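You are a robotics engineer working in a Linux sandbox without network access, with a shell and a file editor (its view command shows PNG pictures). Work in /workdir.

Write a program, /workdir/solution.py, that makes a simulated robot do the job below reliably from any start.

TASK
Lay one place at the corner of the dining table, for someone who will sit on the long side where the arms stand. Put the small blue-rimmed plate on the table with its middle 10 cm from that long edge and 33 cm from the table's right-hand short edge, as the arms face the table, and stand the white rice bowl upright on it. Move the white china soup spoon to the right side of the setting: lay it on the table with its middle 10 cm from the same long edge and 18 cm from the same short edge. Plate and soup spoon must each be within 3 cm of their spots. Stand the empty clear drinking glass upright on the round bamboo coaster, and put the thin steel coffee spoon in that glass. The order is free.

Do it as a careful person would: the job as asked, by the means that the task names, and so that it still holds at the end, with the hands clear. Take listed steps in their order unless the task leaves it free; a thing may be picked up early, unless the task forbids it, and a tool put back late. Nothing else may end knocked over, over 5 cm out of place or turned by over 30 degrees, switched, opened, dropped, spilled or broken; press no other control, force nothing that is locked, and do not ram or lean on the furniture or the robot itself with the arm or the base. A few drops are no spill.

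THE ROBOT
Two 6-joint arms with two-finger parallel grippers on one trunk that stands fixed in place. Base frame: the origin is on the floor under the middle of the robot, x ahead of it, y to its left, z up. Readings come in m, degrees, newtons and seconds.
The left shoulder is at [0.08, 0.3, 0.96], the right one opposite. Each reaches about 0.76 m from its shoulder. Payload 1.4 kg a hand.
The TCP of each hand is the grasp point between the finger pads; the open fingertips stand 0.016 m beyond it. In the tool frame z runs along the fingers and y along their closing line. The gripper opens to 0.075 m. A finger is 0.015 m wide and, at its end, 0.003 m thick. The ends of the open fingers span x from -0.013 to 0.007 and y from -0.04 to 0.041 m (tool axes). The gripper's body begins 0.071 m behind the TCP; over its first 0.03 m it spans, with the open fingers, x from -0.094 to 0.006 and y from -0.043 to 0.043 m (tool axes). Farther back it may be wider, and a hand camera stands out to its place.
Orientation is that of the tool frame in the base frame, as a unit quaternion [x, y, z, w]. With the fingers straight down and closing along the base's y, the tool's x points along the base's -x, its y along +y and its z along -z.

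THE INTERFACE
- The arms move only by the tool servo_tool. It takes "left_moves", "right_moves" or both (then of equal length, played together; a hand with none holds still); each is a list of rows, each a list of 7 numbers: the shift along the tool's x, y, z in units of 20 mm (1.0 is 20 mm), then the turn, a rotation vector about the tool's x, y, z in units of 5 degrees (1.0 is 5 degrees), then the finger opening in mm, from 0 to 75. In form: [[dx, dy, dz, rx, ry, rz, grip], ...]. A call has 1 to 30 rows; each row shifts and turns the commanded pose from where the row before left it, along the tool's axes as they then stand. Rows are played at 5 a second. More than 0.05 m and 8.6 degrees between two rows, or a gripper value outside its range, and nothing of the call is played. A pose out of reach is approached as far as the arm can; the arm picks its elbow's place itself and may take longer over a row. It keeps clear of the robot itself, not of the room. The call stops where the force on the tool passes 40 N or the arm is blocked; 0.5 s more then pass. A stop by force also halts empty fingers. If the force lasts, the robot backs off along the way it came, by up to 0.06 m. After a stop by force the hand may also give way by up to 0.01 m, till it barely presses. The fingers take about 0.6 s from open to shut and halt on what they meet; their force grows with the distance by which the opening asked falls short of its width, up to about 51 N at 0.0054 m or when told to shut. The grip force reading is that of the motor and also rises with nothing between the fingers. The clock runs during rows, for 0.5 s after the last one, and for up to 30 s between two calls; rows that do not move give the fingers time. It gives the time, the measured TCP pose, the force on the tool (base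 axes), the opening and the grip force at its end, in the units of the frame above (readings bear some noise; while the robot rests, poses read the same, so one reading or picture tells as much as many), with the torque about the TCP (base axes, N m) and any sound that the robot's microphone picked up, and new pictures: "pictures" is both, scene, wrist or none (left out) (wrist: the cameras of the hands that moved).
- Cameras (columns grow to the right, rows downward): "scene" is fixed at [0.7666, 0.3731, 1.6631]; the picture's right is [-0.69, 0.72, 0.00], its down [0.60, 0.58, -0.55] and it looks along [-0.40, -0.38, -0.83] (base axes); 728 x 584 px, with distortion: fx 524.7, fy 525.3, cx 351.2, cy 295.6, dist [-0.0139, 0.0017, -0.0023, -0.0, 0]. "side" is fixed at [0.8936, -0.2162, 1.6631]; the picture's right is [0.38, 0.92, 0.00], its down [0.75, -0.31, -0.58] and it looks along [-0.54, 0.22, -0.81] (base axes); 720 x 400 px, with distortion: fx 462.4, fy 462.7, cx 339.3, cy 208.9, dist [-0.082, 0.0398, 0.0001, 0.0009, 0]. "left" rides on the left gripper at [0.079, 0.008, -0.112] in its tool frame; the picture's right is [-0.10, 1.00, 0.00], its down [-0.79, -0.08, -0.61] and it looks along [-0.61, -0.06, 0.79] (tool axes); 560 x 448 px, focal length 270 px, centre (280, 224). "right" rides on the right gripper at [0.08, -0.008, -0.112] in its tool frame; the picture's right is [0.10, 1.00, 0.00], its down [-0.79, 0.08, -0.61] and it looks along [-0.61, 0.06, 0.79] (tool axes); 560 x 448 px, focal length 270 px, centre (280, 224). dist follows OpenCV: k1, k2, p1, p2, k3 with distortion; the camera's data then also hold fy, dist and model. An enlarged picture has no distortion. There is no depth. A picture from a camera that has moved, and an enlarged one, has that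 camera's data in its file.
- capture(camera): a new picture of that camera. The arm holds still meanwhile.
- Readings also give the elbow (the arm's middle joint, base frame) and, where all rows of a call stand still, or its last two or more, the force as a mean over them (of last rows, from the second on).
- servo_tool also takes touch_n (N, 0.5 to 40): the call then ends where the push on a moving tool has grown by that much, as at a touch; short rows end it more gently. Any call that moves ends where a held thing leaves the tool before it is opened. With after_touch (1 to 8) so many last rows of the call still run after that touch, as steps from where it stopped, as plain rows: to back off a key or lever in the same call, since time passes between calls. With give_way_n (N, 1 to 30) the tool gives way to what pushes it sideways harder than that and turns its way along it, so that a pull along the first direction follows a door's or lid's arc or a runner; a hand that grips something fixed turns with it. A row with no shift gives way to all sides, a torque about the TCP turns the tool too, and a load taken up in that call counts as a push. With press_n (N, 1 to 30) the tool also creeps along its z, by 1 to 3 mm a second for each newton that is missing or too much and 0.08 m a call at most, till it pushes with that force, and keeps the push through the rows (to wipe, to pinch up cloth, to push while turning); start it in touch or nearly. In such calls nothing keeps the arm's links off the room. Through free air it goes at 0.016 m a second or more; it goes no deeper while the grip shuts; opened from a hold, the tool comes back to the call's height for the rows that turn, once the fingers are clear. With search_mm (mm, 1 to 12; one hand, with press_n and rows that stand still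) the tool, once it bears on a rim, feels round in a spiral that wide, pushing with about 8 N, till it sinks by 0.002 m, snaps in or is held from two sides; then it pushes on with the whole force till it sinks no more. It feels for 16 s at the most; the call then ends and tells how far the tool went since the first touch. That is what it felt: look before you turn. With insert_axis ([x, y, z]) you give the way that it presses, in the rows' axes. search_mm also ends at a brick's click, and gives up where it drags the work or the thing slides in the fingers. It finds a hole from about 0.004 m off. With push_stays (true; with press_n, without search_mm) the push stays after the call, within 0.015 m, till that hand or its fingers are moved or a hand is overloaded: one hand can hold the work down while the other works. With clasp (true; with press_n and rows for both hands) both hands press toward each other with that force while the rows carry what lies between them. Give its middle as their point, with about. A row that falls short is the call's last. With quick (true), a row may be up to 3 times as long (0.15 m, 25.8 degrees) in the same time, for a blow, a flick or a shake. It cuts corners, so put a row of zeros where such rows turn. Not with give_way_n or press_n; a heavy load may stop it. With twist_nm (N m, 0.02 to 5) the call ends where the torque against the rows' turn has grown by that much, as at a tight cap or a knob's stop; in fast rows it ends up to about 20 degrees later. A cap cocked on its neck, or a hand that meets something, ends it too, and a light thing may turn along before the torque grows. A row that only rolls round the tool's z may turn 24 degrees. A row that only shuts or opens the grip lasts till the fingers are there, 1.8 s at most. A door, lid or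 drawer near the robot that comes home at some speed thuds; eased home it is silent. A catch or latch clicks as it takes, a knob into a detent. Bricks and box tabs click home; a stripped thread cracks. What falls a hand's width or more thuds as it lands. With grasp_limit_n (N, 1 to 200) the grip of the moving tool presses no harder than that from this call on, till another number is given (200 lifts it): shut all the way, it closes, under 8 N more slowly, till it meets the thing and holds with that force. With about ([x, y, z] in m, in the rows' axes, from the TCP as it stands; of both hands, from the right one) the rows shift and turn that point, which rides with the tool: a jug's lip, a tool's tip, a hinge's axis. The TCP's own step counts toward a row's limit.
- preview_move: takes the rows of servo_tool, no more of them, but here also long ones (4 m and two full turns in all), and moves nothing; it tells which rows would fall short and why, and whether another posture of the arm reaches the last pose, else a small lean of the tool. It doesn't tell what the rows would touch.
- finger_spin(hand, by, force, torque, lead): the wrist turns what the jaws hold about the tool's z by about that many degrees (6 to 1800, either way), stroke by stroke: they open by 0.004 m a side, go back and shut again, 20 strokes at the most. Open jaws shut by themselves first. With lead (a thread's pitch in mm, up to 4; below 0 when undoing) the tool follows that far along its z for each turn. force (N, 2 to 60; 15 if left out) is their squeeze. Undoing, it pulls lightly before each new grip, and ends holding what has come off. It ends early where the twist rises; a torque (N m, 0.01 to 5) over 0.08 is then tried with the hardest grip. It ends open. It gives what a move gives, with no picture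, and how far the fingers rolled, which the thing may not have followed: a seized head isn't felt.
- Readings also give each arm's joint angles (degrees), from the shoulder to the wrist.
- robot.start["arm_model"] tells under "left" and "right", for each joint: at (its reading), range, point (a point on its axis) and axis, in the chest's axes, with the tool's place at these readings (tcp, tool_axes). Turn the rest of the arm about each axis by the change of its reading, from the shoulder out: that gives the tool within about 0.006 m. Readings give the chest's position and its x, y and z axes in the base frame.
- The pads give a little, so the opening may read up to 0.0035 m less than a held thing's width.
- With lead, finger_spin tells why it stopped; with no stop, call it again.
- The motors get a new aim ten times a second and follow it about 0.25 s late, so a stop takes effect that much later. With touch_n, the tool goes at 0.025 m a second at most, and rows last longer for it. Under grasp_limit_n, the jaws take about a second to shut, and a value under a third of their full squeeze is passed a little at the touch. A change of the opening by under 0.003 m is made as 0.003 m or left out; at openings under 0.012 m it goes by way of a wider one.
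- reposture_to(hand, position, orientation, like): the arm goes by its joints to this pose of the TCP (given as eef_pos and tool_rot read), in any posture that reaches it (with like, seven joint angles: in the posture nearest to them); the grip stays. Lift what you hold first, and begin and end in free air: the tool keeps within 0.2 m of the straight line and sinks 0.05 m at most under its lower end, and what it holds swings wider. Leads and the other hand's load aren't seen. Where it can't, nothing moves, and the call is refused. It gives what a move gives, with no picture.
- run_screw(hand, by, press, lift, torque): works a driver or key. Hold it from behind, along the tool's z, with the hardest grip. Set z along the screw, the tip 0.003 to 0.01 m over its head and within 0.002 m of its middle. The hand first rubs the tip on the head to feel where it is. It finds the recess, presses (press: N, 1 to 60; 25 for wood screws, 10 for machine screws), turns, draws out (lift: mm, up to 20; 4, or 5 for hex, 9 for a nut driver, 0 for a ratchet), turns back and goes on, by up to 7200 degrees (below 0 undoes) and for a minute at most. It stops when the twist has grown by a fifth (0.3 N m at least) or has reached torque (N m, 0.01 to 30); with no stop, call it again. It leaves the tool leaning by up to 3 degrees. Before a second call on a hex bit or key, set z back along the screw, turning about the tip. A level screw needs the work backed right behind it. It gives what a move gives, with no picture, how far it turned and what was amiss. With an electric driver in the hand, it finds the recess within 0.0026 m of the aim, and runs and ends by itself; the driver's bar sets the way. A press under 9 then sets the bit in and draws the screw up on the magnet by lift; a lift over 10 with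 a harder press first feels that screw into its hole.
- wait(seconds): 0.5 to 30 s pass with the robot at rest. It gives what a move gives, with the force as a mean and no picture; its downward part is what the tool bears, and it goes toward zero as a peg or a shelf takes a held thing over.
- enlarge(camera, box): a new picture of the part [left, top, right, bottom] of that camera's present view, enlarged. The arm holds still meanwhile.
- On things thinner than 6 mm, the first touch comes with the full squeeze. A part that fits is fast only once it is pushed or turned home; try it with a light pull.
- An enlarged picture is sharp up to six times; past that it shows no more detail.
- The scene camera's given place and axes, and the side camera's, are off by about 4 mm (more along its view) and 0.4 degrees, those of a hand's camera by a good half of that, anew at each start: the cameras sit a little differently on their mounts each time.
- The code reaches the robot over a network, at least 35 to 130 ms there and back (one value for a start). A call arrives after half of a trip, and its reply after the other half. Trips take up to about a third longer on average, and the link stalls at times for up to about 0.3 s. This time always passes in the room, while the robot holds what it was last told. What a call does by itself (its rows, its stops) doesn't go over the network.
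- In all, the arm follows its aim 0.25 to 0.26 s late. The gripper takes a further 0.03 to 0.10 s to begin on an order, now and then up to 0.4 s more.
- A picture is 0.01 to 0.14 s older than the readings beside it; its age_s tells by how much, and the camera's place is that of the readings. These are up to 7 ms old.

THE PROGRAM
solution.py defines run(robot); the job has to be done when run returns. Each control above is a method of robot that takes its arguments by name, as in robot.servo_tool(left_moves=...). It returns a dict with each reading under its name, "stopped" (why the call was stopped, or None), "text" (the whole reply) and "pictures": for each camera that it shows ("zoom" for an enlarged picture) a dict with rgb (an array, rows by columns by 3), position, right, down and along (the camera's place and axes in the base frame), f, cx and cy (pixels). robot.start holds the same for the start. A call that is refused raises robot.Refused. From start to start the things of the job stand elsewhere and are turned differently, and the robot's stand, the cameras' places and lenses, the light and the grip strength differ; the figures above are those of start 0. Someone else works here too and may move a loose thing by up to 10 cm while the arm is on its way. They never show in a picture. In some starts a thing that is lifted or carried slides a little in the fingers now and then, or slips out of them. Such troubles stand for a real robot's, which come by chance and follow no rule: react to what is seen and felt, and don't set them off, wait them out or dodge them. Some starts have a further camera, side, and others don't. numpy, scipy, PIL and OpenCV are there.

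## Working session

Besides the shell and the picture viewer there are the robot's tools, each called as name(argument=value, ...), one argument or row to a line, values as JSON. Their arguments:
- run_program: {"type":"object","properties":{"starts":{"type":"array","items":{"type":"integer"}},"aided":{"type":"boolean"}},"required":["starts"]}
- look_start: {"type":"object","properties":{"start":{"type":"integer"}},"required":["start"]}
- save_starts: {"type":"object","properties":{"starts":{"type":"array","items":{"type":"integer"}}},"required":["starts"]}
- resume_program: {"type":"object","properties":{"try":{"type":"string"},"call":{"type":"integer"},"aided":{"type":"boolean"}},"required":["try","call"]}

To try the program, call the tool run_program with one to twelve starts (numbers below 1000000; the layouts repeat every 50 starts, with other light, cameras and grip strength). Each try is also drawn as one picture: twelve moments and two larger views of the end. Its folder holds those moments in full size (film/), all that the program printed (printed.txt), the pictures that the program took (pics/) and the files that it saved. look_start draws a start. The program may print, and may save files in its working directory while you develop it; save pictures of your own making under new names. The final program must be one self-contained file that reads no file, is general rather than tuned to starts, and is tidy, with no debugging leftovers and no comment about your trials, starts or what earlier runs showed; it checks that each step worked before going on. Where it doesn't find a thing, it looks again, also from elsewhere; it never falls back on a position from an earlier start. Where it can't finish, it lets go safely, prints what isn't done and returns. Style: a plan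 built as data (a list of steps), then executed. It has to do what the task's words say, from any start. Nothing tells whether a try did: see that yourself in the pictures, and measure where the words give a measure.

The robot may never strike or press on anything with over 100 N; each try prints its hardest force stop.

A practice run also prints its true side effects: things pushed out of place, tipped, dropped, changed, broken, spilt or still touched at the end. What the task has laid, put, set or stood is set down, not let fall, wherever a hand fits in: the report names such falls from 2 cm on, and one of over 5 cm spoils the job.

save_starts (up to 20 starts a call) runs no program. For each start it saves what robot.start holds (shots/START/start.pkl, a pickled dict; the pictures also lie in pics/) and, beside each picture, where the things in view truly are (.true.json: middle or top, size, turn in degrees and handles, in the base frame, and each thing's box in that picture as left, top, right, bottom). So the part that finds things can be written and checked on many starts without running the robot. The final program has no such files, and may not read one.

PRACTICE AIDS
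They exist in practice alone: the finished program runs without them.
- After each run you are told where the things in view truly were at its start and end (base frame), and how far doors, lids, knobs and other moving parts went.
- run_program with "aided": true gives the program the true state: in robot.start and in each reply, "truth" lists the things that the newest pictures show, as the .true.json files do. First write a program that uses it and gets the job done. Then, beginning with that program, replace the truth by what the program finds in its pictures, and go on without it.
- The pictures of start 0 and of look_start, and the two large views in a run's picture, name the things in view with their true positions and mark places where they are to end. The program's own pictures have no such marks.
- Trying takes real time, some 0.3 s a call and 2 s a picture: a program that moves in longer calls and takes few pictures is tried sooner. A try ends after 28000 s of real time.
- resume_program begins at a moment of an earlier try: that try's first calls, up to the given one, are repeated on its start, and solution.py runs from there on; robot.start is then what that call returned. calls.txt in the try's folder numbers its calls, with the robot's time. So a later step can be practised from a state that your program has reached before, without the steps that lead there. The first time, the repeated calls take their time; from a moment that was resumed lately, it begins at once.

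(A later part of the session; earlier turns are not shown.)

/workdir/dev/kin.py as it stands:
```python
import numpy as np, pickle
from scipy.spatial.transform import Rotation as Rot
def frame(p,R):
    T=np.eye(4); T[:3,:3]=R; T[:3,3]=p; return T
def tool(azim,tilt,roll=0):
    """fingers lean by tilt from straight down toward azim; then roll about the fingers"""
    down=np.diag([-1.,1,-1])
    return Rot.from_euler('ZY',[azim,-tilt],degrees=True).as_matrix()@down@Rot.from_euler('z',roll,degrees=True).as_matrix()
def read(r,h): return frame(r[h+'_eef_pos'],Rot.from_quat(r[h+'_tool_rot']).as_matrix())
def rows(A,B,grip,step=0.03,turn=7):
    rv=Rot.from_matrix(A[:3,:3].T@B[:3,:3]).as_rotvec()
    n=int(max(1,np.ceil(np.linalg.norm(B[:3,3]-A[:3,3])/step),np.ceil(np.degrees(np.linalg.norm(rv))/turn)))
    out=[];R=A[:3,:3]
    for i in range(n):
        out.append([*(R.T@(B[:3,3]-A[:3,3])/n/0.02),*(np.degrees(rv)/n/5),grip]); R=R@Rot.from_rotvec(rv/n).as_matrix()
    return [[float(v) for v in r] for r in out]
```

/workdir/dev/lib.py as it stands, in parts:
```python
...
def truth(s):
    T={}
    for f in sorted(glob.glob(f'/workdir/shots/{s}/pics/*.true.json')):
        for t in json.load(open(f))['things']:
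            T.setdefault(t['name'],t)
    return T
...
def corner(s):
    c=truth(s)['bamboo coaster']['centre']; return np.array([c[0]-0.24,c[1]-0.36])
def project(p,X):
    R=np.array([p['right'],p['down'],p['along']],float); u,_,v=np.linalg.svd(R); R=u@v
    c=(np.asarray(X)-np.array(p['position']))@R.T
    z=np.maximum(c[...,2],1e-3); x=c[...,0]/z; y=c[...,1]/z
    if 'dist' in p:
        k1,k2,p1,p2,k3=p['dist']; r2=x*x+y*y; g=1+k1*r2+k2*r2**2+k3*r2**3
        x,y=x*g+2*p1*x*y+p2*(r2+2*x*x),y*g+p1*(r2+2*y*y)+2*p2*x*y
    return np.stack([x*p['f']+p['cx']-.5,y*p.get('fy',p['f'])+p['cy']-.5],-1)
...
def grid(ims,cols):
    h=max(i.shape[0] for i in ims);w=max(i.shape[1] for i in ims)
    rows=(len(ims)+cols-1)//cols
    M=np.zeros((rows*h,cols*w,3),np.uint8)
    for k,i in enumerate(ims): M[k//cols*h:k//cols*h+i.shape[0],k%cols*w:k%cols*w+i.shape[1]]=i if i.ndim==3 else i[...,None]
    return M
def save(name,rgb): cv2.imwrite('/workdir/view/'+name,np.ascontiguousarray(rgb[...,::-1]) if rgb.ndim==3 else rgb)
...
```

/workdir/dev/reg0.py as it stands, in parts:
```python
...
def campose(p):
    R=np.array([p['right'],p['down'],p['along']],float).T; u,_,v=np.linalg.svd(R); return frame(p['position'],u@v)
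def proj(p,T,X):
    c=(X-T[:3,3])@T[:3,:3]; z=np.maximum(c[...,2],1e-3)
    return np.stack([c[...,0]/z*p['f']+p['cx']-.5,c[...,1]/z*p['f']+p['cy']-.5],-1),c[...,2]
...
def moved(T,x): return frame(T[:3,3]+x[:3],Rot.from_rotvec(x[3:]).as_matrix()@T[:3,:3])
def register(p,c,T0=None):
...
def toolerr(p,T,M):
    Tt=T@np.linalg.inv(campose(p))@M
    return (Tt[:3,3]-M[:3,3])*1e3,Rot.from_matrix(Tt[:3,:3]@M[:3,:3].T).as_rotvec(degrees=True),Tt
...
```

```bash
cd /workdir; python3 - <<'E'
import sys; sys.path.insert(0,'dev')
from reg0 import *
L=pickle.load(open('runs/004_start0/log.pkl','rb'))
out=[]
for k,n,r in L:
    if k=='zoom' and n=='grip':
        p=r['pictures']['zoom']; M=read(r['state'],'right'); im=p['rgb'].copy()
        # grid in the tool's y-z or x-z plane through the TCP
        ax=1 if abs(M[2,1])<0.5 else 0
        for a in np.arange(-0.1,0.1001,0.02):
            for z in np.arange(-0.2,0.021,0.02):
                X=np.zeros(3); X[ax]=a; X[2]=z
                q=project(p,M[:3,:3]@X+M[:3,3]); cv2.circle(im,(int(q[0]),int(q[1])),2,(255,0,0) if abs(a)<1e-6 or abs(z)<1e-6 else (0,255,0),-1)
        out.append(im)
save('z.png',grid([out[i] for i in (0,1,2,3,5)]+[out[6][90:490]],3))
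O=[r['pictures']['zoom']['rgb'][::-1,::-1] for k,n,r in L if k=='zoom' and n!='grip']
save('z2.png',grid(O,3))
E
```

```text
(no output)
```

View /workdir/view/z.png

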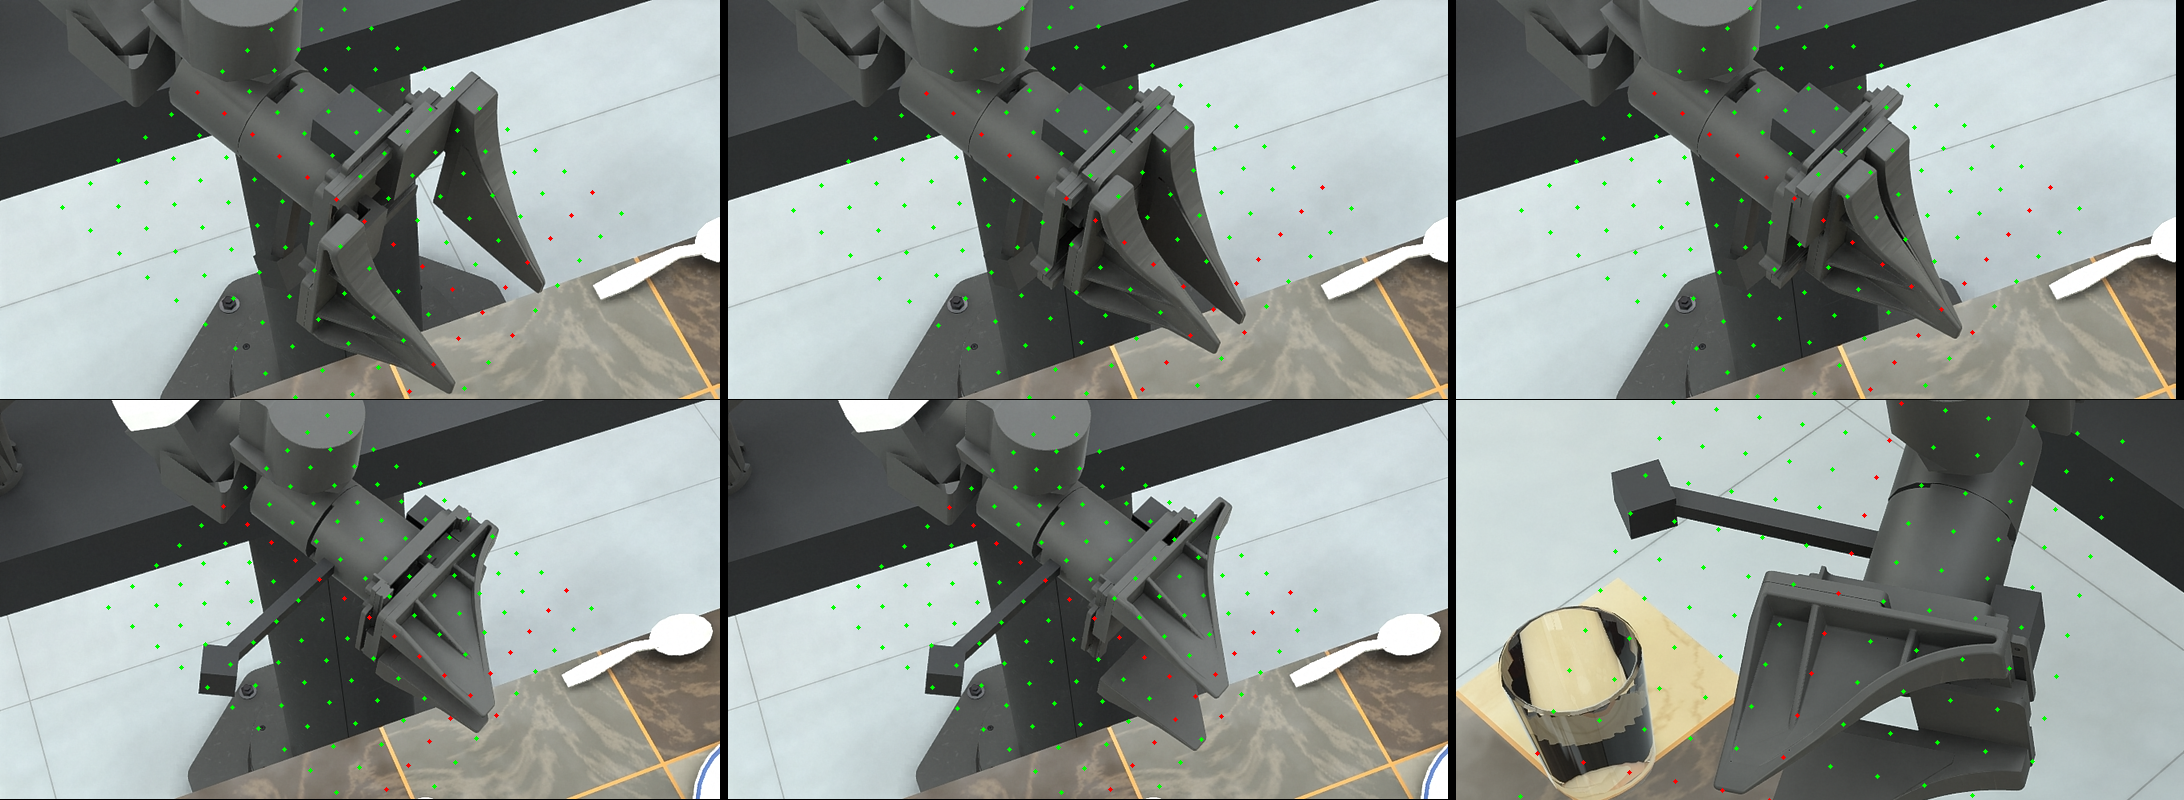

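View /workdir/view/z2.png

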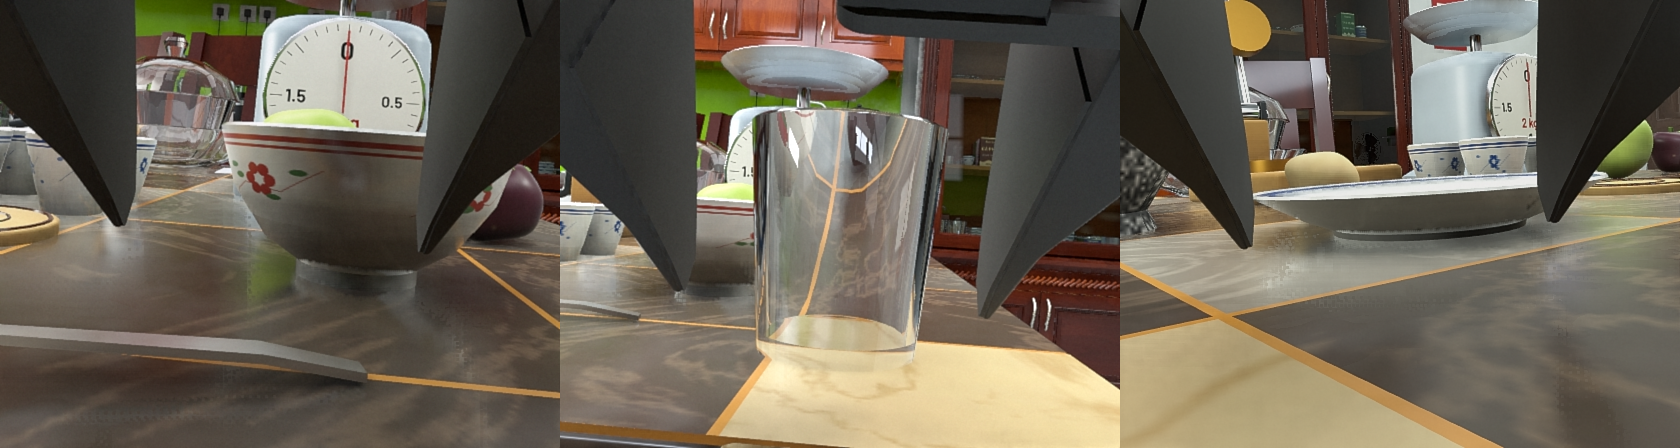

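```bash
cd /workdir; python3 - <<'E'
import sys; sys.path.insert(0,'dev')
from reg0 import *
np.set_printoptions(precision=1,suppress=True,linewidth=200)
L=pickle.load(open('runs/004_start0/log.pkl','rb')); T=truth(0); out=[]
for k,n,r in L:
    if k=='zoom' and n!='grip':
        h='left' if n=='plate' else 'right'
        p0=r['state']['pictures'][h]; Tt,ni,nn,sd,X,_=register(p0,corner(0)); print(toolerr(p0,Tt,read(r['state'],h))[:2],ni,sd*1e3)
        p=dict(r['pictures']['zoom']); Tz=Tt@np.linalg.inv(campose(p0))@campose(p)
        c=np.array(T[{'bowl':'child rice bowl','glass':'juice glass','plate':'small plate'}[n]]['centre']); c[2]=.76
        d=c-Tz[:3,3]; d[2]=0; d/=np.linalg.norm(d); e=np.array([d[1],-d[0],0])
        res=0.00025; a=np.arange(-0.09,0.09,res); z=np.arange(0.1,-0.01,-res)
        X=c+a[None,:,None]*e+z[:,None,None]*np.array([0,0,1])
        uv=proj(p,Tz,X)[0].astype(np.float32); im=cv2.remap(p['rgb'],uv[...,0],uv[...,1],cv2.INTER_CUBIC)
        for i in range(0,len(a),40):
            for j in range(0,len(z),40): cv2.circle(im,(i,j),1,(255,0,0) if i==360 or j==400 else (0,255,0),-1)
        out.append(im)
save('z2.png',grid(out,3))
# gripper triangulation helpers: print projections
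E
```

```text
(array([-6.2, -0.2,  1.4]), array([-1.4,  9.3, -3.2])) 50 [0.9 1.6 0.7 2.8 2.4 5.4]
(array([-25.6,  -6.2,  30.3]), array([-3.4, 12.8,  0. ])) 35 [4.1 2.3 3.  4.8 6.  6. ]
(array([ 51. , -11.2, -11. ]), array([ 8.1, -3.5,  5.3])) 88 [3.3 1.2 1.3 4.3 3.2 3.7]
```

View /workdir/view/z2.png

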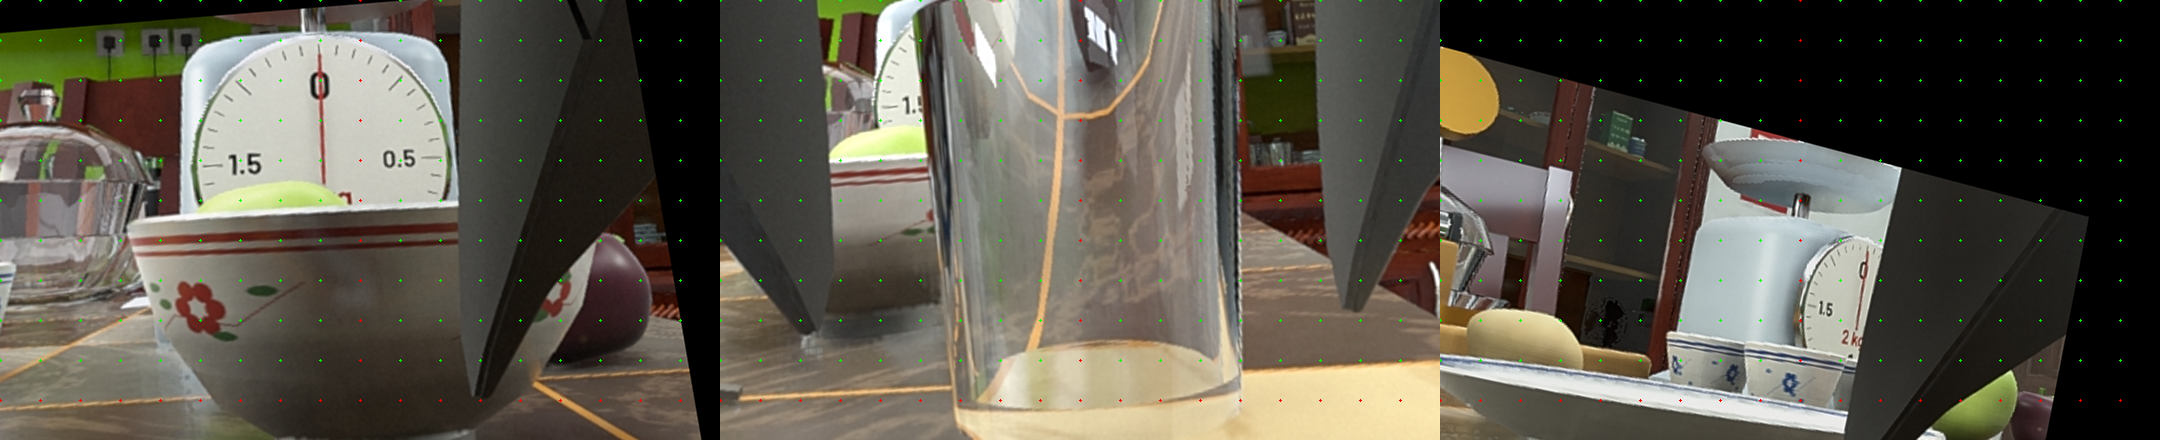

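```bash
cd /workdir; python3 - <<'E'
import sys; sys.path.insert(0,'dev')
from reg0 import *
L=pickle.load(open('runs/004_start0/log.pkl','rb')); T=truth(0); out=[]
E={'right':([0,-4,-3],[.2,.9,0]),'left':([-3.5,-2.5,4.3],[-1.8,-1,1.9])}
for k,n,r in L:
    if k=='zoom' and n!='grip':
        h='left' if n=='plate' else 'right'
        M=read(r['state'],h); Mt=moved(M,np.r_[np.array(E[h][0])/1e3,np.radians(E[h][1])])
        p=dict(r['pictures']['zoom']); Tz=Mt@np.linalg.inv(M)@campose(p)
        c=np.array(T[{'bowl':'child rice bowl','glass':'juice glass','plate':'small plate'}[n]]['centre']); c[2]=.76
        d=c-Tz[:3,3]; d[2]=0; d/=np.linalg.norm(d); e=np.array([d[1],-d[0],0])
        res=0.00025; a=np.arange(-0.09,0.09,res); z=np.arange(0.1,-0.01,-res)
        X=c+a[None,:,None]*e+z[:,None,None]*np.array([0,0,1])
        uv=proj(p,Tz,X)[0].astype(np.float32); im=cv2.remap(p['rgb'],uv[...,0],uv[...,1],cv2.INTER_CUBIC)
        for i in range(0,len(a),40):
            for j in range(0,len(z),40): cv2.circle(im,(i,j),1,(255,0,0) if i==360 or j==400 else (0,255,0),-1)
        out.append(im)
save('z2.png',grid(out,3))
E
```

```text
(no output)
```

View /workdir/view/z2.png

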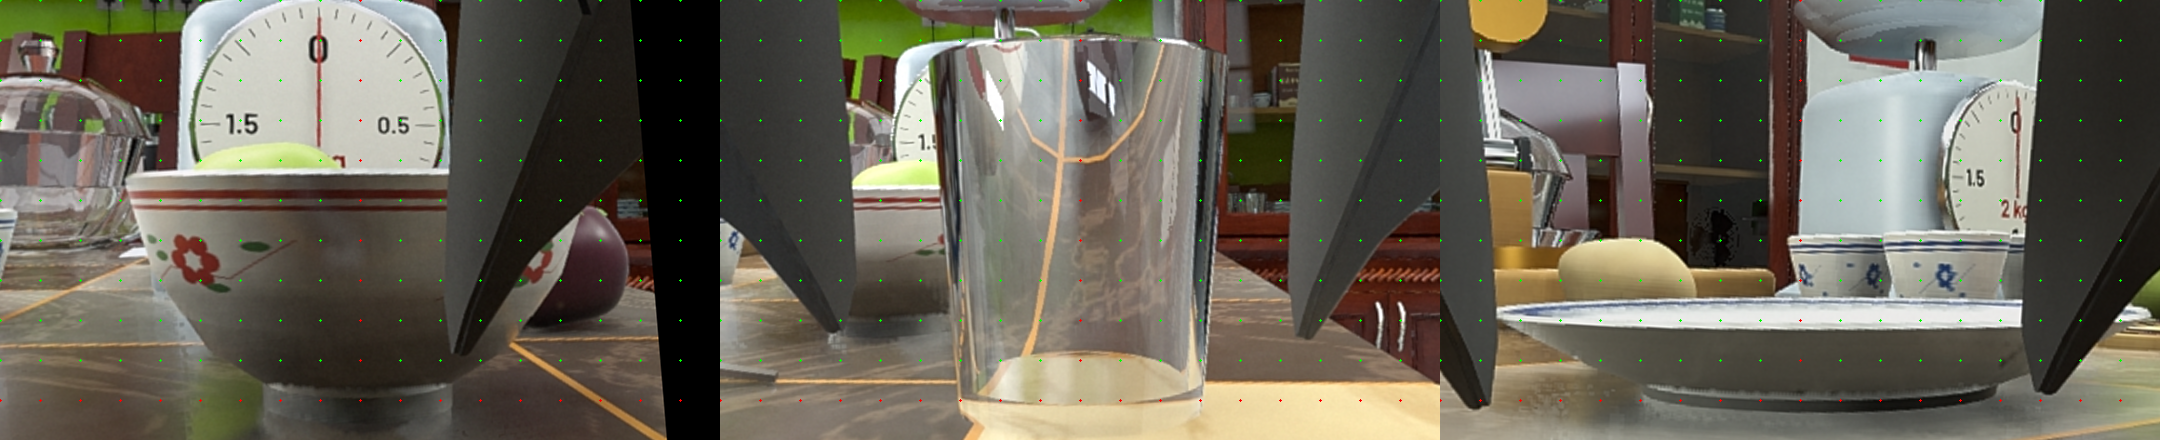

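```bash
cd /workdir
cat dev/kin.py > solution.py; cat >> solution.py <<'E'
def run(robot):
    h='left'; cmd=[read(robot.start,h)]
    def show(tag,r):
        M=read(r,h); B=cmd[0]
        print(f'{tag:8s}',np.round(M[:3,3],4),'err',np.round((M[:3,3]-B[:3,3])*1e3,1),np.round(Rot.from_matrix(M[:3,:3]@B[:3,:3].T).as_rotvec(degrees=True),1),r['stopped'],r[h+'_joint angles'],r[h+'_ft_force'],r['t'],[v for k,v in r.items() if 'reach' in k or 'touch' in k])
    def go(p,R,grip=0,step=0.03,tail=0,**k):
        B=frame(p,R); rs=rows(cmd[0],B,grip,step)+[[0]*6+[grip]]*tail
        r=robot.servo_tool(**{h+'_moves':rs},**k); cmd[0]=B; show('go',r); return r
    def rest(n):
        for s in (0.5,0.5,1,2,4)[:n]: show('wait',robot.wait(seconds=s))
    go([0.45,0.38,0.88],tool(10,0)); rest(5)
    go([0.45,0.38,0.82],tool(10,0)); rest(5)
    go([0.45,0.38,0.85],tool(10,0)); rest(5)
    go([0.45,0.38,0.80],tool(10,0),step=0.005); rest(3)
    for z in (0.79,0.785,0.78,0.775,0.77,0.765,0.76): go([0.45,0.38,z],tool(10,0),tail=3)
    for z in (0.765,0.77,0.775,0.78,0.785,0.82): go([0.45,0.38,z],tool(10,0),tail=3)
    for n in (3,5,8):
        r=go([0.45,0.38,0.76],tool(10,0),step=0.004,touch_n=n); print(r['text'][-500:]); rest(2); cmd[0]=read(r,h)
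        go([0.45,0.38,0.82],tool(10,0)); rest(2)
    go([0.6,0.38,0.85],tool(10,45)); rest(4)
    go([0.6,0.38,0.80],tool(10,45)); rest(4)
    for n in (2,4):
        r=go([0.6,0.38,0.755],tool(10,45),step=0.004,touch_n=n); rest(2); cmd[0]=read(r,h)
        go([0.6,0.38,0.81],tool(10,45)); rest(2)
E
```

```text
(no output)
```

run_program(
  starts=[0],
  aided=true,
)

```text
start 0: the program ran to its end; ended at 110 s after 75 calls; force stops 0; side effects: none; picture: runs/005_start0/film.png
truly, at the start (base frame, m): small plate middle [0.565, 0.199, 0.771], turned 179.0 degrees; dining table top [0.495, 0.62, 0.76], turned 0.0 degrees; child rice bowl middle [0.582, -0.2, 0.788], turned 0.0 degrees; china spoon middle [0.38, 0.159, 0.769], turned 90.0 degrees; juice glass middle [0.454, -0.283, 0.803], turned -63.0 degrees; bamboo coaster middle [0.6, -0.02, 0.763], turned 0.0 degrees; coffee spoon middle [0.461, -0.122, 0.765], turned 103.0 degrees; mangosteen middle [0.71, -0.29, 0.782], turned 0.0 degrees; guava middle [0.71, -0.18, 0.793], turned 0.0 degrees; filled dough ball middle [0.715, 0.17, 0.78], turned 0.0 degrees; stone mortar middle [0.75, 0.33, 0.796], turned 0.0 degrees; tea cup middle [0.685, -0.04, 0.783], turned 80.0 degrees; tea cup middle [0.685, 0.03, 0.783], turned 0.0 degrees; table gas stove knob middle [0.735, 0.548, 0.808], turned to 0.0 degrees (shut 0.0, open 150.0); gas lock lever middle [0.766, 0.534, 0.853], turned to 90.0 degrees (shut 0.0, open 90.0)
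truly, at the end (base frame, m): small plate middle [0.565, 0.199, 0.771], turned 179.0 degrees; dining table top [0.495, 0.62, 0.76], turned 0.0 degrees; child rice bowl middle [0.582, -0.2, 0.788], turned 0.0 degrees; china spoon middle [0.38, 0.159, 0.769], turned 90.0 degrees; juice glass middle [0.454, -0.283, 0.803], turned -63.0 degrees; bamboo coaster middle [0.6, -0.02, 0.763], turned 0.0 degrees; coffee spoon middle [0.461, -0.122, 0.765], turned 103.0 degrees; stone mortar middle [0.75, 0.33, 0.796], turned 0.0 degrees; table gas stove knob middle [0.735, 0.548, 0.808], turned to 0.0 degrees (shut 0.0, open 150.0); gas lock lever middle [0.766, 0.534, 0.853], turned to 90.0 degrees (shut 0.0, open 90.0); filled dough ball middle [0.715, 0.17, 0.78], turned 0.0 degrees; garlic clove middle [0.89, 0.289, 0.775], turned 0.0 degrees; sauce dish middle [0.89, 0.28, 0.771], turned 0.0 degrees; garlic clove middle [0.89, 0.271, 0.775], turned 0.0 degrees; gas cartridge middle [0.877, 0.549, 0.81], turned -90.0 degrees; mangosteen middle [0.71, -0.29, 0.782], turned 0.0 degrees
truly, parts that move: table gas stove knob turns from 0 (shut) to 150 (open) degrees: 0 at the start, 0 to 0 on the way, 0 at the end; gas lock lever turns from 0 (shut) to 90 (open) degrees: 90 at the start, 90 to 90 on the way, 90 at the end
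.3, 45.2, 0.0, 95.9, -5.9, 91.1, 0.9] [1.9, 0.5, 1.5] 92.4 []
wait     [0.5998 0.3814 0.7916] err [-0.2  1.4 -8.4] [ 0.1  0.2 -0.3] None [-8.3, 45.2, 0.0, 95.9, -5.9, 91.1, 0.9] [1.4, 0.8, 1.3] 93.5 []
wait     [0.5997 0.3814 0.7914] err [-0.3  1.4 -8.6] [ 0.1  0.2 -0.3] None [-8.3, 45.2, 0.0, 95.9, -5.9, 91.1, 0.9] [1.7, 0.2, 1.4] 95.0 []
wait     [0.5996 0.3814 0.7912] err [-0.4  1.4 -8.8] [ 0.1  0.2 -0.3] None [-8.3, 45.2, 0.0, 96.0, -5.9, 91.1, 0.9] [0.2, -0.2, 1.3] 97.5 []
go       [0.5982 0.3813 0.787 ] err [-1.8  1.3 32. ] [ 0.   0.5 -0.3] stopped in row 2 (left hand): the force on the tool changed by as much as was asked; the commanded pose now lies on the row's line, as far along as the tool got [-8.3, 45.6, 0.0, 96.2, -6.2, 91.1, 0.9] [-1.1, 0.8, -1.0] 98.6 []
wait     [0.5982 0.3809 0.7871] err [-1.8  0.9 32.1] [ 0.   0.5 -0.3] None [-8.3, 45.6, 0.0, 96.2, -6.2, 91.1, 0.9] [2.3, 1.1, -1.1] 99.6 []
wait     [0.5981 0.3809 0.7871] err [-1.9  0.9 32.1] [ 0.   0.5 -0.3] None [-8.3, 45.6, 0.0, 96.2, -6.2, 91.1, 0.9] [2.1, 0.5, -1.1] 100.8 []
go       [0.5954 0.3798 0.8017] err [-4.6 -0.2 -8.3] [-0.3  1.4  0.1] None [-8.2, 43.4, 0.0, 95.6, -2.6, 91.1, 1.4] [-1.7, -0.7, -2.8] 101.5 []
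wait     [0.5955 0.3797 0.8018] err [-4.5 -0.3 -8.2] [-0.4  1.4 -0.1] None [-8.2, 43.4, 0.0, 95.6, -2.6, 91.1, 1.4] [-1.2, 0.3, -2.2] 102.6 []
wait     [0.5956 0.3797 0.8021] err [-4.4 -0.3 -7.9] [-0.4  1.3 -0.1] None [-8.2, 43.4, 0.0, 95.6, -2.6, 91.1, 1.4] [0.8, 0.4, -1.5] 103.6 []
go       [0.6    0.3799 0.8046] err [ 0.  -0.1 49.6] [-0.2  0.1  0.1] stopped in row 5 (left hand): the force on the tool changed by as much as was asked; the commanded pose now lies on the row's line, as far along as the tool got [-8.2, 43.4, 0.0, 95.6, -4.0, 91.2, 1.5] [0.2, 0.7, 0.6] 105.1 []
wait     [0.6    0.3799 0.8046] err [ 0.  -0.1 49.6] [-0.2  0.1  0.1] None [-8.2, 43.4, 0.0, 95.6, -4.0, 91.2, 1.5] [0.4, 0.1, -0.5] 106.2 []
wait     [0.6    0.3799 0.8046] err [ 0.  -0.1 49.6] [-0.2  0.1  0.1] None [-8.2, 43.4, 0.0, 95.6, -4.0, 91.2, 1.5] [0.1, 0.1, -0.4] 107.2 []
go       [0.5992 0.379  0.8045] err [-0.8 -1.  -5.5] [-0.1  0.3  0. ] None [-8.0, 43.4, 0.0, 95.7, -3.7, 91.4, 1.4] [7.6, 2.1, -2.6] 108.2 []
wait     [0.5991 0.379  0.8042] err [-0.9 -1.  -5.8] [-0.1  0.3  0. ] None [-8.0, 43.4, 0.0, 95.7, -3.7, 91.3, 1.5] [4.6, 1.4, -1.2] 109.2 []
wait     [0.599  0.379  0.8042] err [-1.  -1.  -5.8] [-0.1  0.3  0. ] None [-8.0, 43.4, 0.0, 95.7, -3.7, 91.3, 1.5] [2.7, 0.6, -0.7] 110.3 []
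```

```bash
cd /workdir; cat runs/005_start0/printed.txt | sed 's/  */ /g' | cut -c1-190
```

```text
go [0.4489 0.3797 0.8817] err [-1.1 -0.3 1.7] [ 0.1 -0.3 -0.1] None [-11.4, 40.2, 0.0, 72.6, 66.9, 90.1, -1.5] [-8.0, -2.2, -1.4] 1.4 []
wait [0.4491 0.38 0.8818] err [-0.9 0. 1.8] [ 0.1 -0.3 -0.1] None [-11.4, 40.2, 0.0, 72.6, 66.8, 90.1, -1.5] [-6.0, -2.0, -2.0] 2.4 []
wait [0.4491 0.38 0.8818] err [-0.9 0. 1.8] [ 0.1 -0.3 -0.1] None [-11.4, 40.2, 0.0, 72.6, 66.8, 90.1, -1.5] [-5.5, -1.4, -0.9] 3.5 []
wait [0.4492 0.38 0.8818] err [-0.8 0. 1.8] [ 0.1 -0.3 -0.1] None [-11.4, 40.2, 0.0, 72.6, 66.8, 90.1, -1.5] [-4.7, -1.2, -1.2] 5.0 []
wait [0.4493 0.38 0.8818] err [-0.7 0. 1.8] [ 0.1 -0.3 -0.1] None [-11.4, 40.2, 0.0, 72.5, 66.8, 90.1, -1.5] [-4.7, -1.5, -1.3] 7.6 []
wait [0.4494 0.3801 0.8818] err [-0.6 0.1 1.8] [ 0.2 -0.4 -0.1] None [-11.4, 40.2, 0.0, 72.5, 66.8, 90.1, -1.5] [-5.7, -1.2, -0.4] 12.1 []
go [0.4501 0.3804 0.8257] err [0.1 0.4 5.7] [ 0.2 -0.6 -0.1] None [-11.4, 43.6, 0.0, 79.8, 56.0, 90.1, -1.5] [0.0, 0.1, 1.0] 13.3 []
wait [0.4501 0.3804 0.8258] err [0.1 0.4 5.8] [ 0.2 -0.6 -0.1] None [-11.4, 43.6, 0.0, 79.8, 56.0, 90.1, -1.5] [-0.6, 0.2, 2.2] 14.3 []
wait [0.45 0.3804 0.8257] err [0. 0.4 5.7] [ 0.2 -0.6 -0.1] None [-11.4, 43.6, 0.0, 79.8, 56.0, 90.1, -1.5] [0.9, 0.1, 1.4] 15.4 []
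wait [0.4499 0.3804 0.8256] err [-0.1 0.4 5.6] [ 0.2 -0.6 -0.1] None [-11.4, 43.6, 0.0, 79.8, 56.0, 90.1, -1.5] [-0.6, 0.1, 1.5] 16.9 []
wait [0.4498 0.3804 0.8255] err [-0.2 0.4 5.5] [ 0.2 -0.6 -0.1] None [-11.4, 43.6, 0.0, 79.8, 56.0, 90.1, -1.5] [0.4, 0.9, 1.5] 19.5 []
wait [0.4496 0.3804 0.8252] err [-0.4 0.4 5.2] [ 0.2 -0.4 -0.1] None [-11.4, 43.6, 0.0, 79.8, 56.0, 90.1, -1.5] [0.6, -1.3, 1.3] 24.0 []
go [0.4449 0.3787 0.8413] err [-5.1 -1.3 -8.7] [-0.1 1.3 -0.2] None [-11.4, 43.2, 0.0, 77.2, 61.0, 90.1, -1.5] [-2.9, -0.5, -2.8] 25.0 []
wait [0.4452 0.3787 0.8414] err [-4.8 -1.3 -8.6] [-0.1 1.1 -0.2] None [-11.4, 43.1, 0.0, 77.2, 60.9, 90.1, -1.5] [-0.5, 0.0, -2.8] 26.0 []
wait [0.4453 0.3787 0.8415] err [-4.7 -1.3 -8.5] [-0.1 1.1 -0.2] None [-11.4, 43.1, 0.0, 77.2, 60.9, 90.1, -1.5] [0.6, -0.1, -2.9] 27.1 []
wait [0.4454 0.3788 0.8417] err [-4.6 -1.2 -8.3] [-0.1 1.1 -0.2] None [-11.4, 43.1, 0.0, 77.1, 60.9, 90.1, -1.5] [1.1, 0.3, -1.8] 28.6 []
wait [0.4454 0.3791 0.8419] err [-4.6 -0.9 -8.1] [-0.1 1.1 -0.2] None [-11.4, 43.1, 0.0, 77.1, 60.9, 90.1, -1.5] [0.2, -0.2, -1.5] 31.2 []
wait [0.4457 0.3792 0.8422] err [-4.3 -0.8 -7.8] [-0.1 1.1 -0.2] None [-11.4, 43.1, 0.0, 77.1, 60.9, 90.1, -1.5] [0.9, 0.0, -1.4] 35.7 []
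go [0.4527 0.3803 0.8063] err [2.7 0.3 6.3] [ 0.2 -0.7 -0.2] None [-11.3, 45.7, 0.0, 80.7, 52.8, 90.1, -1.5] [0.0, 1.2, 1.8] 38.3 []
wait [0.4526 0.3803 0.8063] err [2.6 0.3 6.3] [ 0.2 -0.7 -0.2] None [-11.3, 45.7, 0.0, 80.7, 52.8, 90.1, -1.6] [0.2, -0.7, 1.5] 39.4 []
wait [0.4526 0.3803 0.8062] err [2.6 0.3 6.2] [ 0.2 -0.7 -0.2] None [-11.3, 45.8, 0.0, 80.7, 52.8, 90.1, -1.6] [-0.5, 0.1, 1.2] 40.4 []
wait [0.4525 0.3803 0.8061] err [2.5 0.3 6.1] [ 0.2 -0.7 -0.2] None [-11.3, 45.8, 0.0, 80.7, 52.8, 90.1, -1.6] [-0.7, 0.3, 1.2] 41.9 []
go [0.4526 0.3805 0.7954] err [2.6 0.5 5.4] [ 0.2 -0.6 -0.2] None [-11.4, 46.8, 0.0, 81.4, 51.2, 90.1, -1.6] [0.4, 0.8, 1.6] 43.3 []
go [0.4529 0.3806 0.7906] err [2.9 0.6 5.6] [ 0.2 -0.6 -0.2] None [-11.4, 47.4, 0.0, 81.6, 50.5, 90.1, -1.6] [0.4, -0.7, 1.4] 44.6 []
go [0.4524 0.3806 0.7858] err [2.4 0.6 5.8] [ 0.2 -0.6 -0.2] None [-11.4, 47.8, 0.0, 81.9, 49.7, 90.1, -1.6] [-1.3, 0.6, 1.2] 46.0 []
go [0.4532 0.3807 0.7809] err [3.2 0.7 5.9] [ 0.2 -0.6 -0.2] None [-11.4, 48.4, 0.0, 82.1, 48.9, 90.1, -1.6] [1.1, 0.4, 1.7] 47.4 []
go [0.4529 0.381 0.7763] err [2.9 1. 6.3] [ 0.2 -0.6 -0.2] None [-11.4, 48.9, 0.0, 82.4, 48.1, 90.1, -1.6] [0.3, -1.0, 3.1] 48.7 []
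go [0.453 0.3806 0.7761] err [ 3. 0.6 11.1] [ 0.2 -0.6 -0.2] None [-11.4, 48.9, 0.0, 82.5, 48.0, 90.1, -1.6] [0.0, 0.1, 3.6] 50.1 []
go [0.4529 0.3811 0.7758] err [ 2.9 1.1 15.8] [ 0.2 -0.6 -0.2] None [-11.4, 48.9, 0.0, 82.5, 48.0, 90.1, -1.6] [-0.7, -0.1, 6.3] 51.5 []
go [0.4529 0.3811 0.7761] err [ 2.9 1.1 11.1] [ 0.2 -0.6 -0.2] None [-11.4, 48.9, 0.0, 82.5, 48.0, 90.1, -1.6] [0.8, -0.1, 3.7] 52.8 []
go [0.4529 0.3813 0.7763] err [2.9 1.3 6.3] [ 0.2 -0.6 -0.1] None [-11.5, 48.9, 0.0, 82.5, 48.0, 90.1, -1.6] [1.0, -0.2, 2.5] 54.2 []
go [0.4527 0.3815 0.7765] err [2.7 1.5 1.5] [ 0.2 -0.6 -0.1] None [-11.5, 48.8, 0.0, 82.4, 48.1, 90.1, -1.6] [2.0, 0.3, 1.1] 55.5 []
go [0.4496 0.3804 0.7772] err [-0.4 0.4 -2.8] [ 0.1 0.2 -0.1] None [-11.5, 48.8, 0.0, 82.4, 48.9, 90.1, -1.6] [1.6, 0.6, -0.7] 56.9 []
go [0.4463 0.38 0.7784] err [-3.7 0. -6.6] [-0.2 1. -0.1] None [-11.5, 48.8, 0.0, 82.4, 49.8, 90.1, -1.6] [-0.7, -0.3, -1.4] 58.3 []
go [0.4469 0.3797 0.8127] err [-3.1 -0.3 -7.3] [-0.2 1. -0.1] None [-11.4, 45.6, 0.0, 79.8, 55.6, 90.1, -1.6] [-0.2, 0.8, -1.2] 59.8 []
go [0.4498 0.3801 0.8116] err [-0.2 0.1 51.6] [-0. 0.3 -0.2] stopped in row 3 (left hand): the force on the tool changed by as much as was asked; the commanded pose now lies on the row's lin
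e: [0.0, 0.0, 0.01]
right_gripper_width: 0.075
right_gripper_force: 0.0
right_joint angles: [-0.3, 26.7, 0.0, 93.4, 59.8, 90.3, -0.3]
right_elbow: [0.199, -0.3007, 1.1961]
left joints allow a turn about the tool's z of: [120.0, -120.0]
chest position: [-0.0001, 0.0001, 0.96]
chest axes: [[1.0, 0.0, 0.0], [0.0, 1.0, 0.0], [0.0, 0.0, 1.0]]
stopped in row 3 (left hand): the force on the tool changed by as much as was asked; the commanded pose now lies on the row's line, as far along as the tool got
wait [0.4498 0.3802 0.8117] err [-0.2 0.2 51.7] [-0. 0.3 -0.2] None [-11.4, 45.6, 0.0, 79.8, 54.9, 90.1, -1.6] [-1.8, 0.3, 0.1] 62.0 []
wait [0.4498 0.3802 0.8117] err [-0.2 0.2 51.7] [-0. 0.3 -0.2] None [-11.4, 45.6, 0.0, 79.8, 54.9, 90.1, -1.6] [-1.7, 0.0, -0.8] 63.1 []
go [0.4495 0.3794 0.8144] err [-0.5 -0.6 -5.6] [-0. 0.2 0.2] None [-11.4, 45.1, 0.0, 80.0, 55.0, 90.0, -1.3] [4.4, 0.5, -1.3] 63.9 []
wait [0.4495 0.3795 0.8143] err [-0.5 -0.5 -5.7] [-0. 0.1 0.2] None [-11.4, 45.2, 0.0, 80.0, 55.0, 90.0, -1.3] [4.4, 1.7, -1.5] 64.9 []
wait [0.4495 0.3795 0.8143] err [-0.5 -0.5 -5.7] [-0. 0.1 0.2] None [-11.4, 45.1, 0.0, 80.0, 55.0, 90.0, -1.3] [4.4, 0.9, -1.4] 66.0 []
go [0.4515 0.3799 0.7945] err [ 1.5 -0.1 34.5] [ 0. -0.5 0.1] stopped in row 9 (left hand): the force on the tool changed by as much as was asked; the commanded pose now lies on the row's li
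: [0.0, 0.0, -0.01]
right_gripper_width: 0.075
right_gripper_force: 0.0
right_joint angles: [-0.3, 26.7, 0.0, 93.4, 59.8, 90.3, -0.3]
right_elbow: [0.199, -0.3007, 1.1961]
left joints allow a turn about the tool's z of: [120.0, -120.0]
chest position: [-0.0001, 0.0001, 0.96]
chest axes: [[1.0, 0.0, 0.0], [0.0, 1.0, 0.0], [0.0, 0.0, 1.0]]
stopped in row 9 (left hand): the force on the tool changed by as much as was asked; the commanded pose now lies on the row's line, as far along as the tool got
wait [0.4516 0.3799 0.7945] err [ 1.6 -0.1 34.5] [ 0. -0.5 0.1] None [-11.4, 46.8, 0.0, 81.7, 51.0, 90.0, -1.3] [0.5, -0.1, -0.5] 69.4 []
wait [0.4516 0.3799 0.7945] err [ 1.6 -0.1 34.5] [ 0. -0.5 0.1] None [-11.4, 46.8, 0.0, 81.7, 51.0, 90.0, -1.3] [0.2, 0.1, -0.6] 70.4 []
go [0.4475 0.3792 0.8144] err [-2.5 -0.8 -5.6] [-0. 0.6 0.1] None [-11.4, 45.2, 0.0, 79.9, 55.5, 90.0, -1.3] [-0.7, -0.3, -2.5] 71.2 []
wait [0.4479 0.3792 0.8154] err [-2.1 -0.8 -4.6] [-0. 0.3 0.1] None [-11.4, 45.0, 0.0, 80.0, 55.5, 90.0, -1.3] [0.9, 0.9, -2.0] 72.2 []
wait [0.4479 0.3792 0.8155] err [-2.1 -0.8 -4.5] [-0. 0.3 0.1] None [-11.4, 45.0, 0.0, 79.9, 55.5, 90.0, -1.3] [2.2, 0.6, -0.5] 73.3 []
go [0.4546 0.3807 0.7759] err [ 4.6 0.7 15.9] [ 0.2 -1.1 0.1] None [-11.4, 48.7, 0.0, 82.8, 47.3, 90.0, -1.3] [0.5, 0.1, 5.2] 76.9 []
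29, 1.134]
right_eef_pos: [0.3972, -0.3031, 0.8847]
right_tool_rot: [0.001, 1.0, -0.002, 0.001]
right_ft_force: [-0.3, -0.6, -0.3]
right_ft_torque: [-0.01, -0.02, -0.02]
right_gripper_width: 0.075
right_gripper_force: 0.1
right_joint angles: [-0.3, 26.7, 0.0, 93.4, 59.8, 90.3, -0.3]
right_elbow: [0.199, -0.3007, 1.1961]
left joints allow a turn about the tool's z of: [120.0, -120.0]
chest position: [-0.0002, 0.0, 0.96]
chest axes: [[1.0, 0.0, 0.0001], [0.0, 1.0, 0.0001], [-0.0001, -0.0001, 1.0]]
wait [0.4546 0.3807 0.776 ] err [ 4.6 0.7 16. ] [ 0.2 -1.1 0.1] None [-11.4, 48.7, 0.0, 82.8, 47.3, 90.0, -1.3] [-1.1, 0.2, 5.9] 77.9 []
wait [0.4546 0.3807 0.776 ] err [ 4.6 0.7 16. ] [ 0.2 -1.1 0.1] None [-11.4, 48.7, 0.0, 82.8, 47.3, 90.0, -1.3] [1.0, 0.3, 5.8] 79.0 []
go [0.4429 0.3793 0.7985] err [ -7.1 -0.7 -21.5] [-0.4 1.9 0.1] None [-11.5, 46.9, 0.0, 81.0, 54.0, 90.0, -1.4] [-5.3, -0.7, -0.8] 79.9 []
wait [0.4446 0.3792 0.7996] err [ -5.4 -0.8 -20.4] [-0.3 1.6 -0. ] None [-11.4, 46.9, 0.0, 80.7, 54.0, 90.1, -1.4] [-0.9, 0.6, -1.1] 81.0 []
wait [0.4447 0.3792 0.7997] err [ -5.3 -0.8 -20.3] [-0.3 1.6 -0. ] None [-11.4, 46.9, 0.0, 80.7, 54.0, 90.1, -1.4] [-0.2, -0.2, -2.0] 82.0 []
go [0.5973 0.3812 0.8319] err [ -2.7 1.2 -18.1] [ 0.1 1.3 -0.2] None [-8.3, 40.2, 0.0, 93.4, 2.7, 91.3, 0.9] [4.2, 1.4, 0.4] 84.1 []
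wait [0.5974 0.3812 0.8321] err [ -2.6 1.2 -17.9] [ 0.1 1.3 -0.2] None [-8.3, 40.2, 0.0, 93.4, 2.7, 91.2, 0.9] [3.6, 1.2, -0.1] 85.1 []
wait [0.5974 0.3812 0.8321] err [ -2.6 1.2 -17.9] [ 0.1 1.3 -0.2] None [-8.3, 40.2, 0.0, 93.4, 2.7, 91.3, 0.9] [3.7, 1.0, 0.5] 86.2 []
wait [0.5973 0.3811 0.8321] err [ -2.7 1.1 -17.9] [ 0.1 1.3 -0.2] None [-8.3, 40.2, 0.0, 93.4, 2.7, 91.3, 0.9] [3.4, 1.1, -0.6] 87.7 []
wait [0.5973 0.381 0.832 ] err [ -2.7 1. -18. ] [ 0.1 1.3 -0.2] None [-8.2, 40.2, 0.0, 93.4, 2.7, 91.3, 0.9] [3.6, 1.6, -0.5] 90.3 []
go [0.6 0.3825 0.7917] err [ 0. 2.5 -8.3] [ 0.1 0.2 -0.1] None [-8.4, 45.2, 0.0, 95.9, -5.9, 91.1, 0.9] [0.0, 0.3, 3.1] 91.3 []
wait [0.5999 0.3814 0.7917] err [-0.1 1.4 -8.3] [ 0.1 0.2 -0.3] None [-8.3, 45.2, 0.0, 95.9, -5.9, 91.1, 0.9] [1.9, 0.5, 1.5] 92.4 []
wait [0.5998 0.3814 0.7916] err [-0.2 1.4 -8.4] [ 0.1 0.2 -0.3] None [-8.3, 45.2, 0.0, 95.9, -5.9, 91.1, 0.9] [1.4, 0.8, 1.3] 93.5 []
wait [0.5997 0.3814 0.7914] err [-0.3 1.4 -8.6] [ 0.1 0.2 -0.3] None [-8.3, 45.2, 0.0, 95.9, -5.9, 91.1, 0.9] [1.7, 0.2, 1.4] 95.0 []
wait [0.5996 0.3814 0.7912] err [-0.4 1.4 -8.8] [ 0.1 0.2 -0.3] None [-8.3, 45.2, 0.0, 96.0, -5.9, 91.1, 0.9] [0.2, -0.2, 1.3] 97.5 []
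go [0.5982 0.3813 0.787 ] err [-1.8 1.3 32. ] [ 0. 0.5 -0.3] stopped in row 2 (left hand): the force on the tool changed by as much as was asked; the commanded pose now lies on the row's lin
wait [0.5982 0.3809 0.7871] err [-1.8 0.9 32.1] [ 0. 0.5 -0.3] None [-8.3, 45.6, 0.0, 96.2, -6.2, 91.1, 0.9] [2.3, 1.1, -1.1] 99.6 []
wait [0.5981 0.3809 0.7871] err [-1.9 0.9 32.1] [ 0. 0.5 -0.3] None [-8.3, 45.6, 0.0, 96.2, -6.2, 91.1, 0.9] [2.1, 0.5, -1.1] 100.8 []
go [0.5954 0.3798 0.8017] err [-4.6 -0.2 -8.3] [-0.3 1.4 0.1] None [-8.2, 43.4, 0.0, 95.6, -2.6, 91.1, 1.4] [-1.7, -0.7, -2.8] 101.5 []
wait [0.5955 0.3797 0.8018] err [-4.5 -0.3 -8.2] [-0.4 1.4 -0.1] None [-8.2, 43.4, 0.0, 95.6, -2.6, 91.1, 1.4] [-1.2, 0.3, -2.2] 102.6 []
wait [0.5956 0.3797 0.8021] err [-4.4 -0.3 -7.9] [-0.4 1.3 -0.1] None [-8.2, 43.4, 0.0, 95.6, -2.6, 91.1, 1.4] [0.8, 0.4, -1.5] 103.6 []
go [0.6 0.3799 0.8046] err [ 0. -0.1 49.6] [-0.2 0.1 0.1] stopped in row 5 (left hand): the force on the tool changed by as much as was asked; the commanded pose now lies on the row's line, 
wait [0.6 0.3799 0.8046] err [ 0. -0.1 49.6] [-0.2 0.1 0.1] None [-8.2, 43.4, 0.0, 95.6, -4.0, 91.2, 1.5] [0.4, 0.1, -0.5] 106.2 []
wait [0.6 0.3799 0.8046] err [ 0. -0.1 49.6] [-0.2 0.1 0.1] None [-8.2, 43.4, 0.0, 95.6, -4.0, 91.2, 1.5] [0.1, 0.1, -0.4] 107.2 []
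go [0.5992 0.379 0.8045] err [-0.8 -1. -5.5] [-0.1 0.3 0. ] None [-8.0, 43.4, 0.0, 95.7, -3.7, 91.4, 1.4] [7.6, 2.1, -2.6] 108.2 []
wait [0.5991 0.379 0.8042] err [-0.9 -1. -5.8] [-0.1 0.3 0. ] None [-8.0, 43.4, 0.0, 95.7, -3.7, 91.3, 1.5] [4.6, 1.4, -1.2] 109.2 []
wait [0.599 0.379 0.8042] err [-1. -1. -5.8] [-0.1 0.3 0. ] None [-8.0, 43.4, 0.0, 95.7, -3.7, 91.3, 1.5] [2.7, 0.6, -0.7] 110.3 []
```

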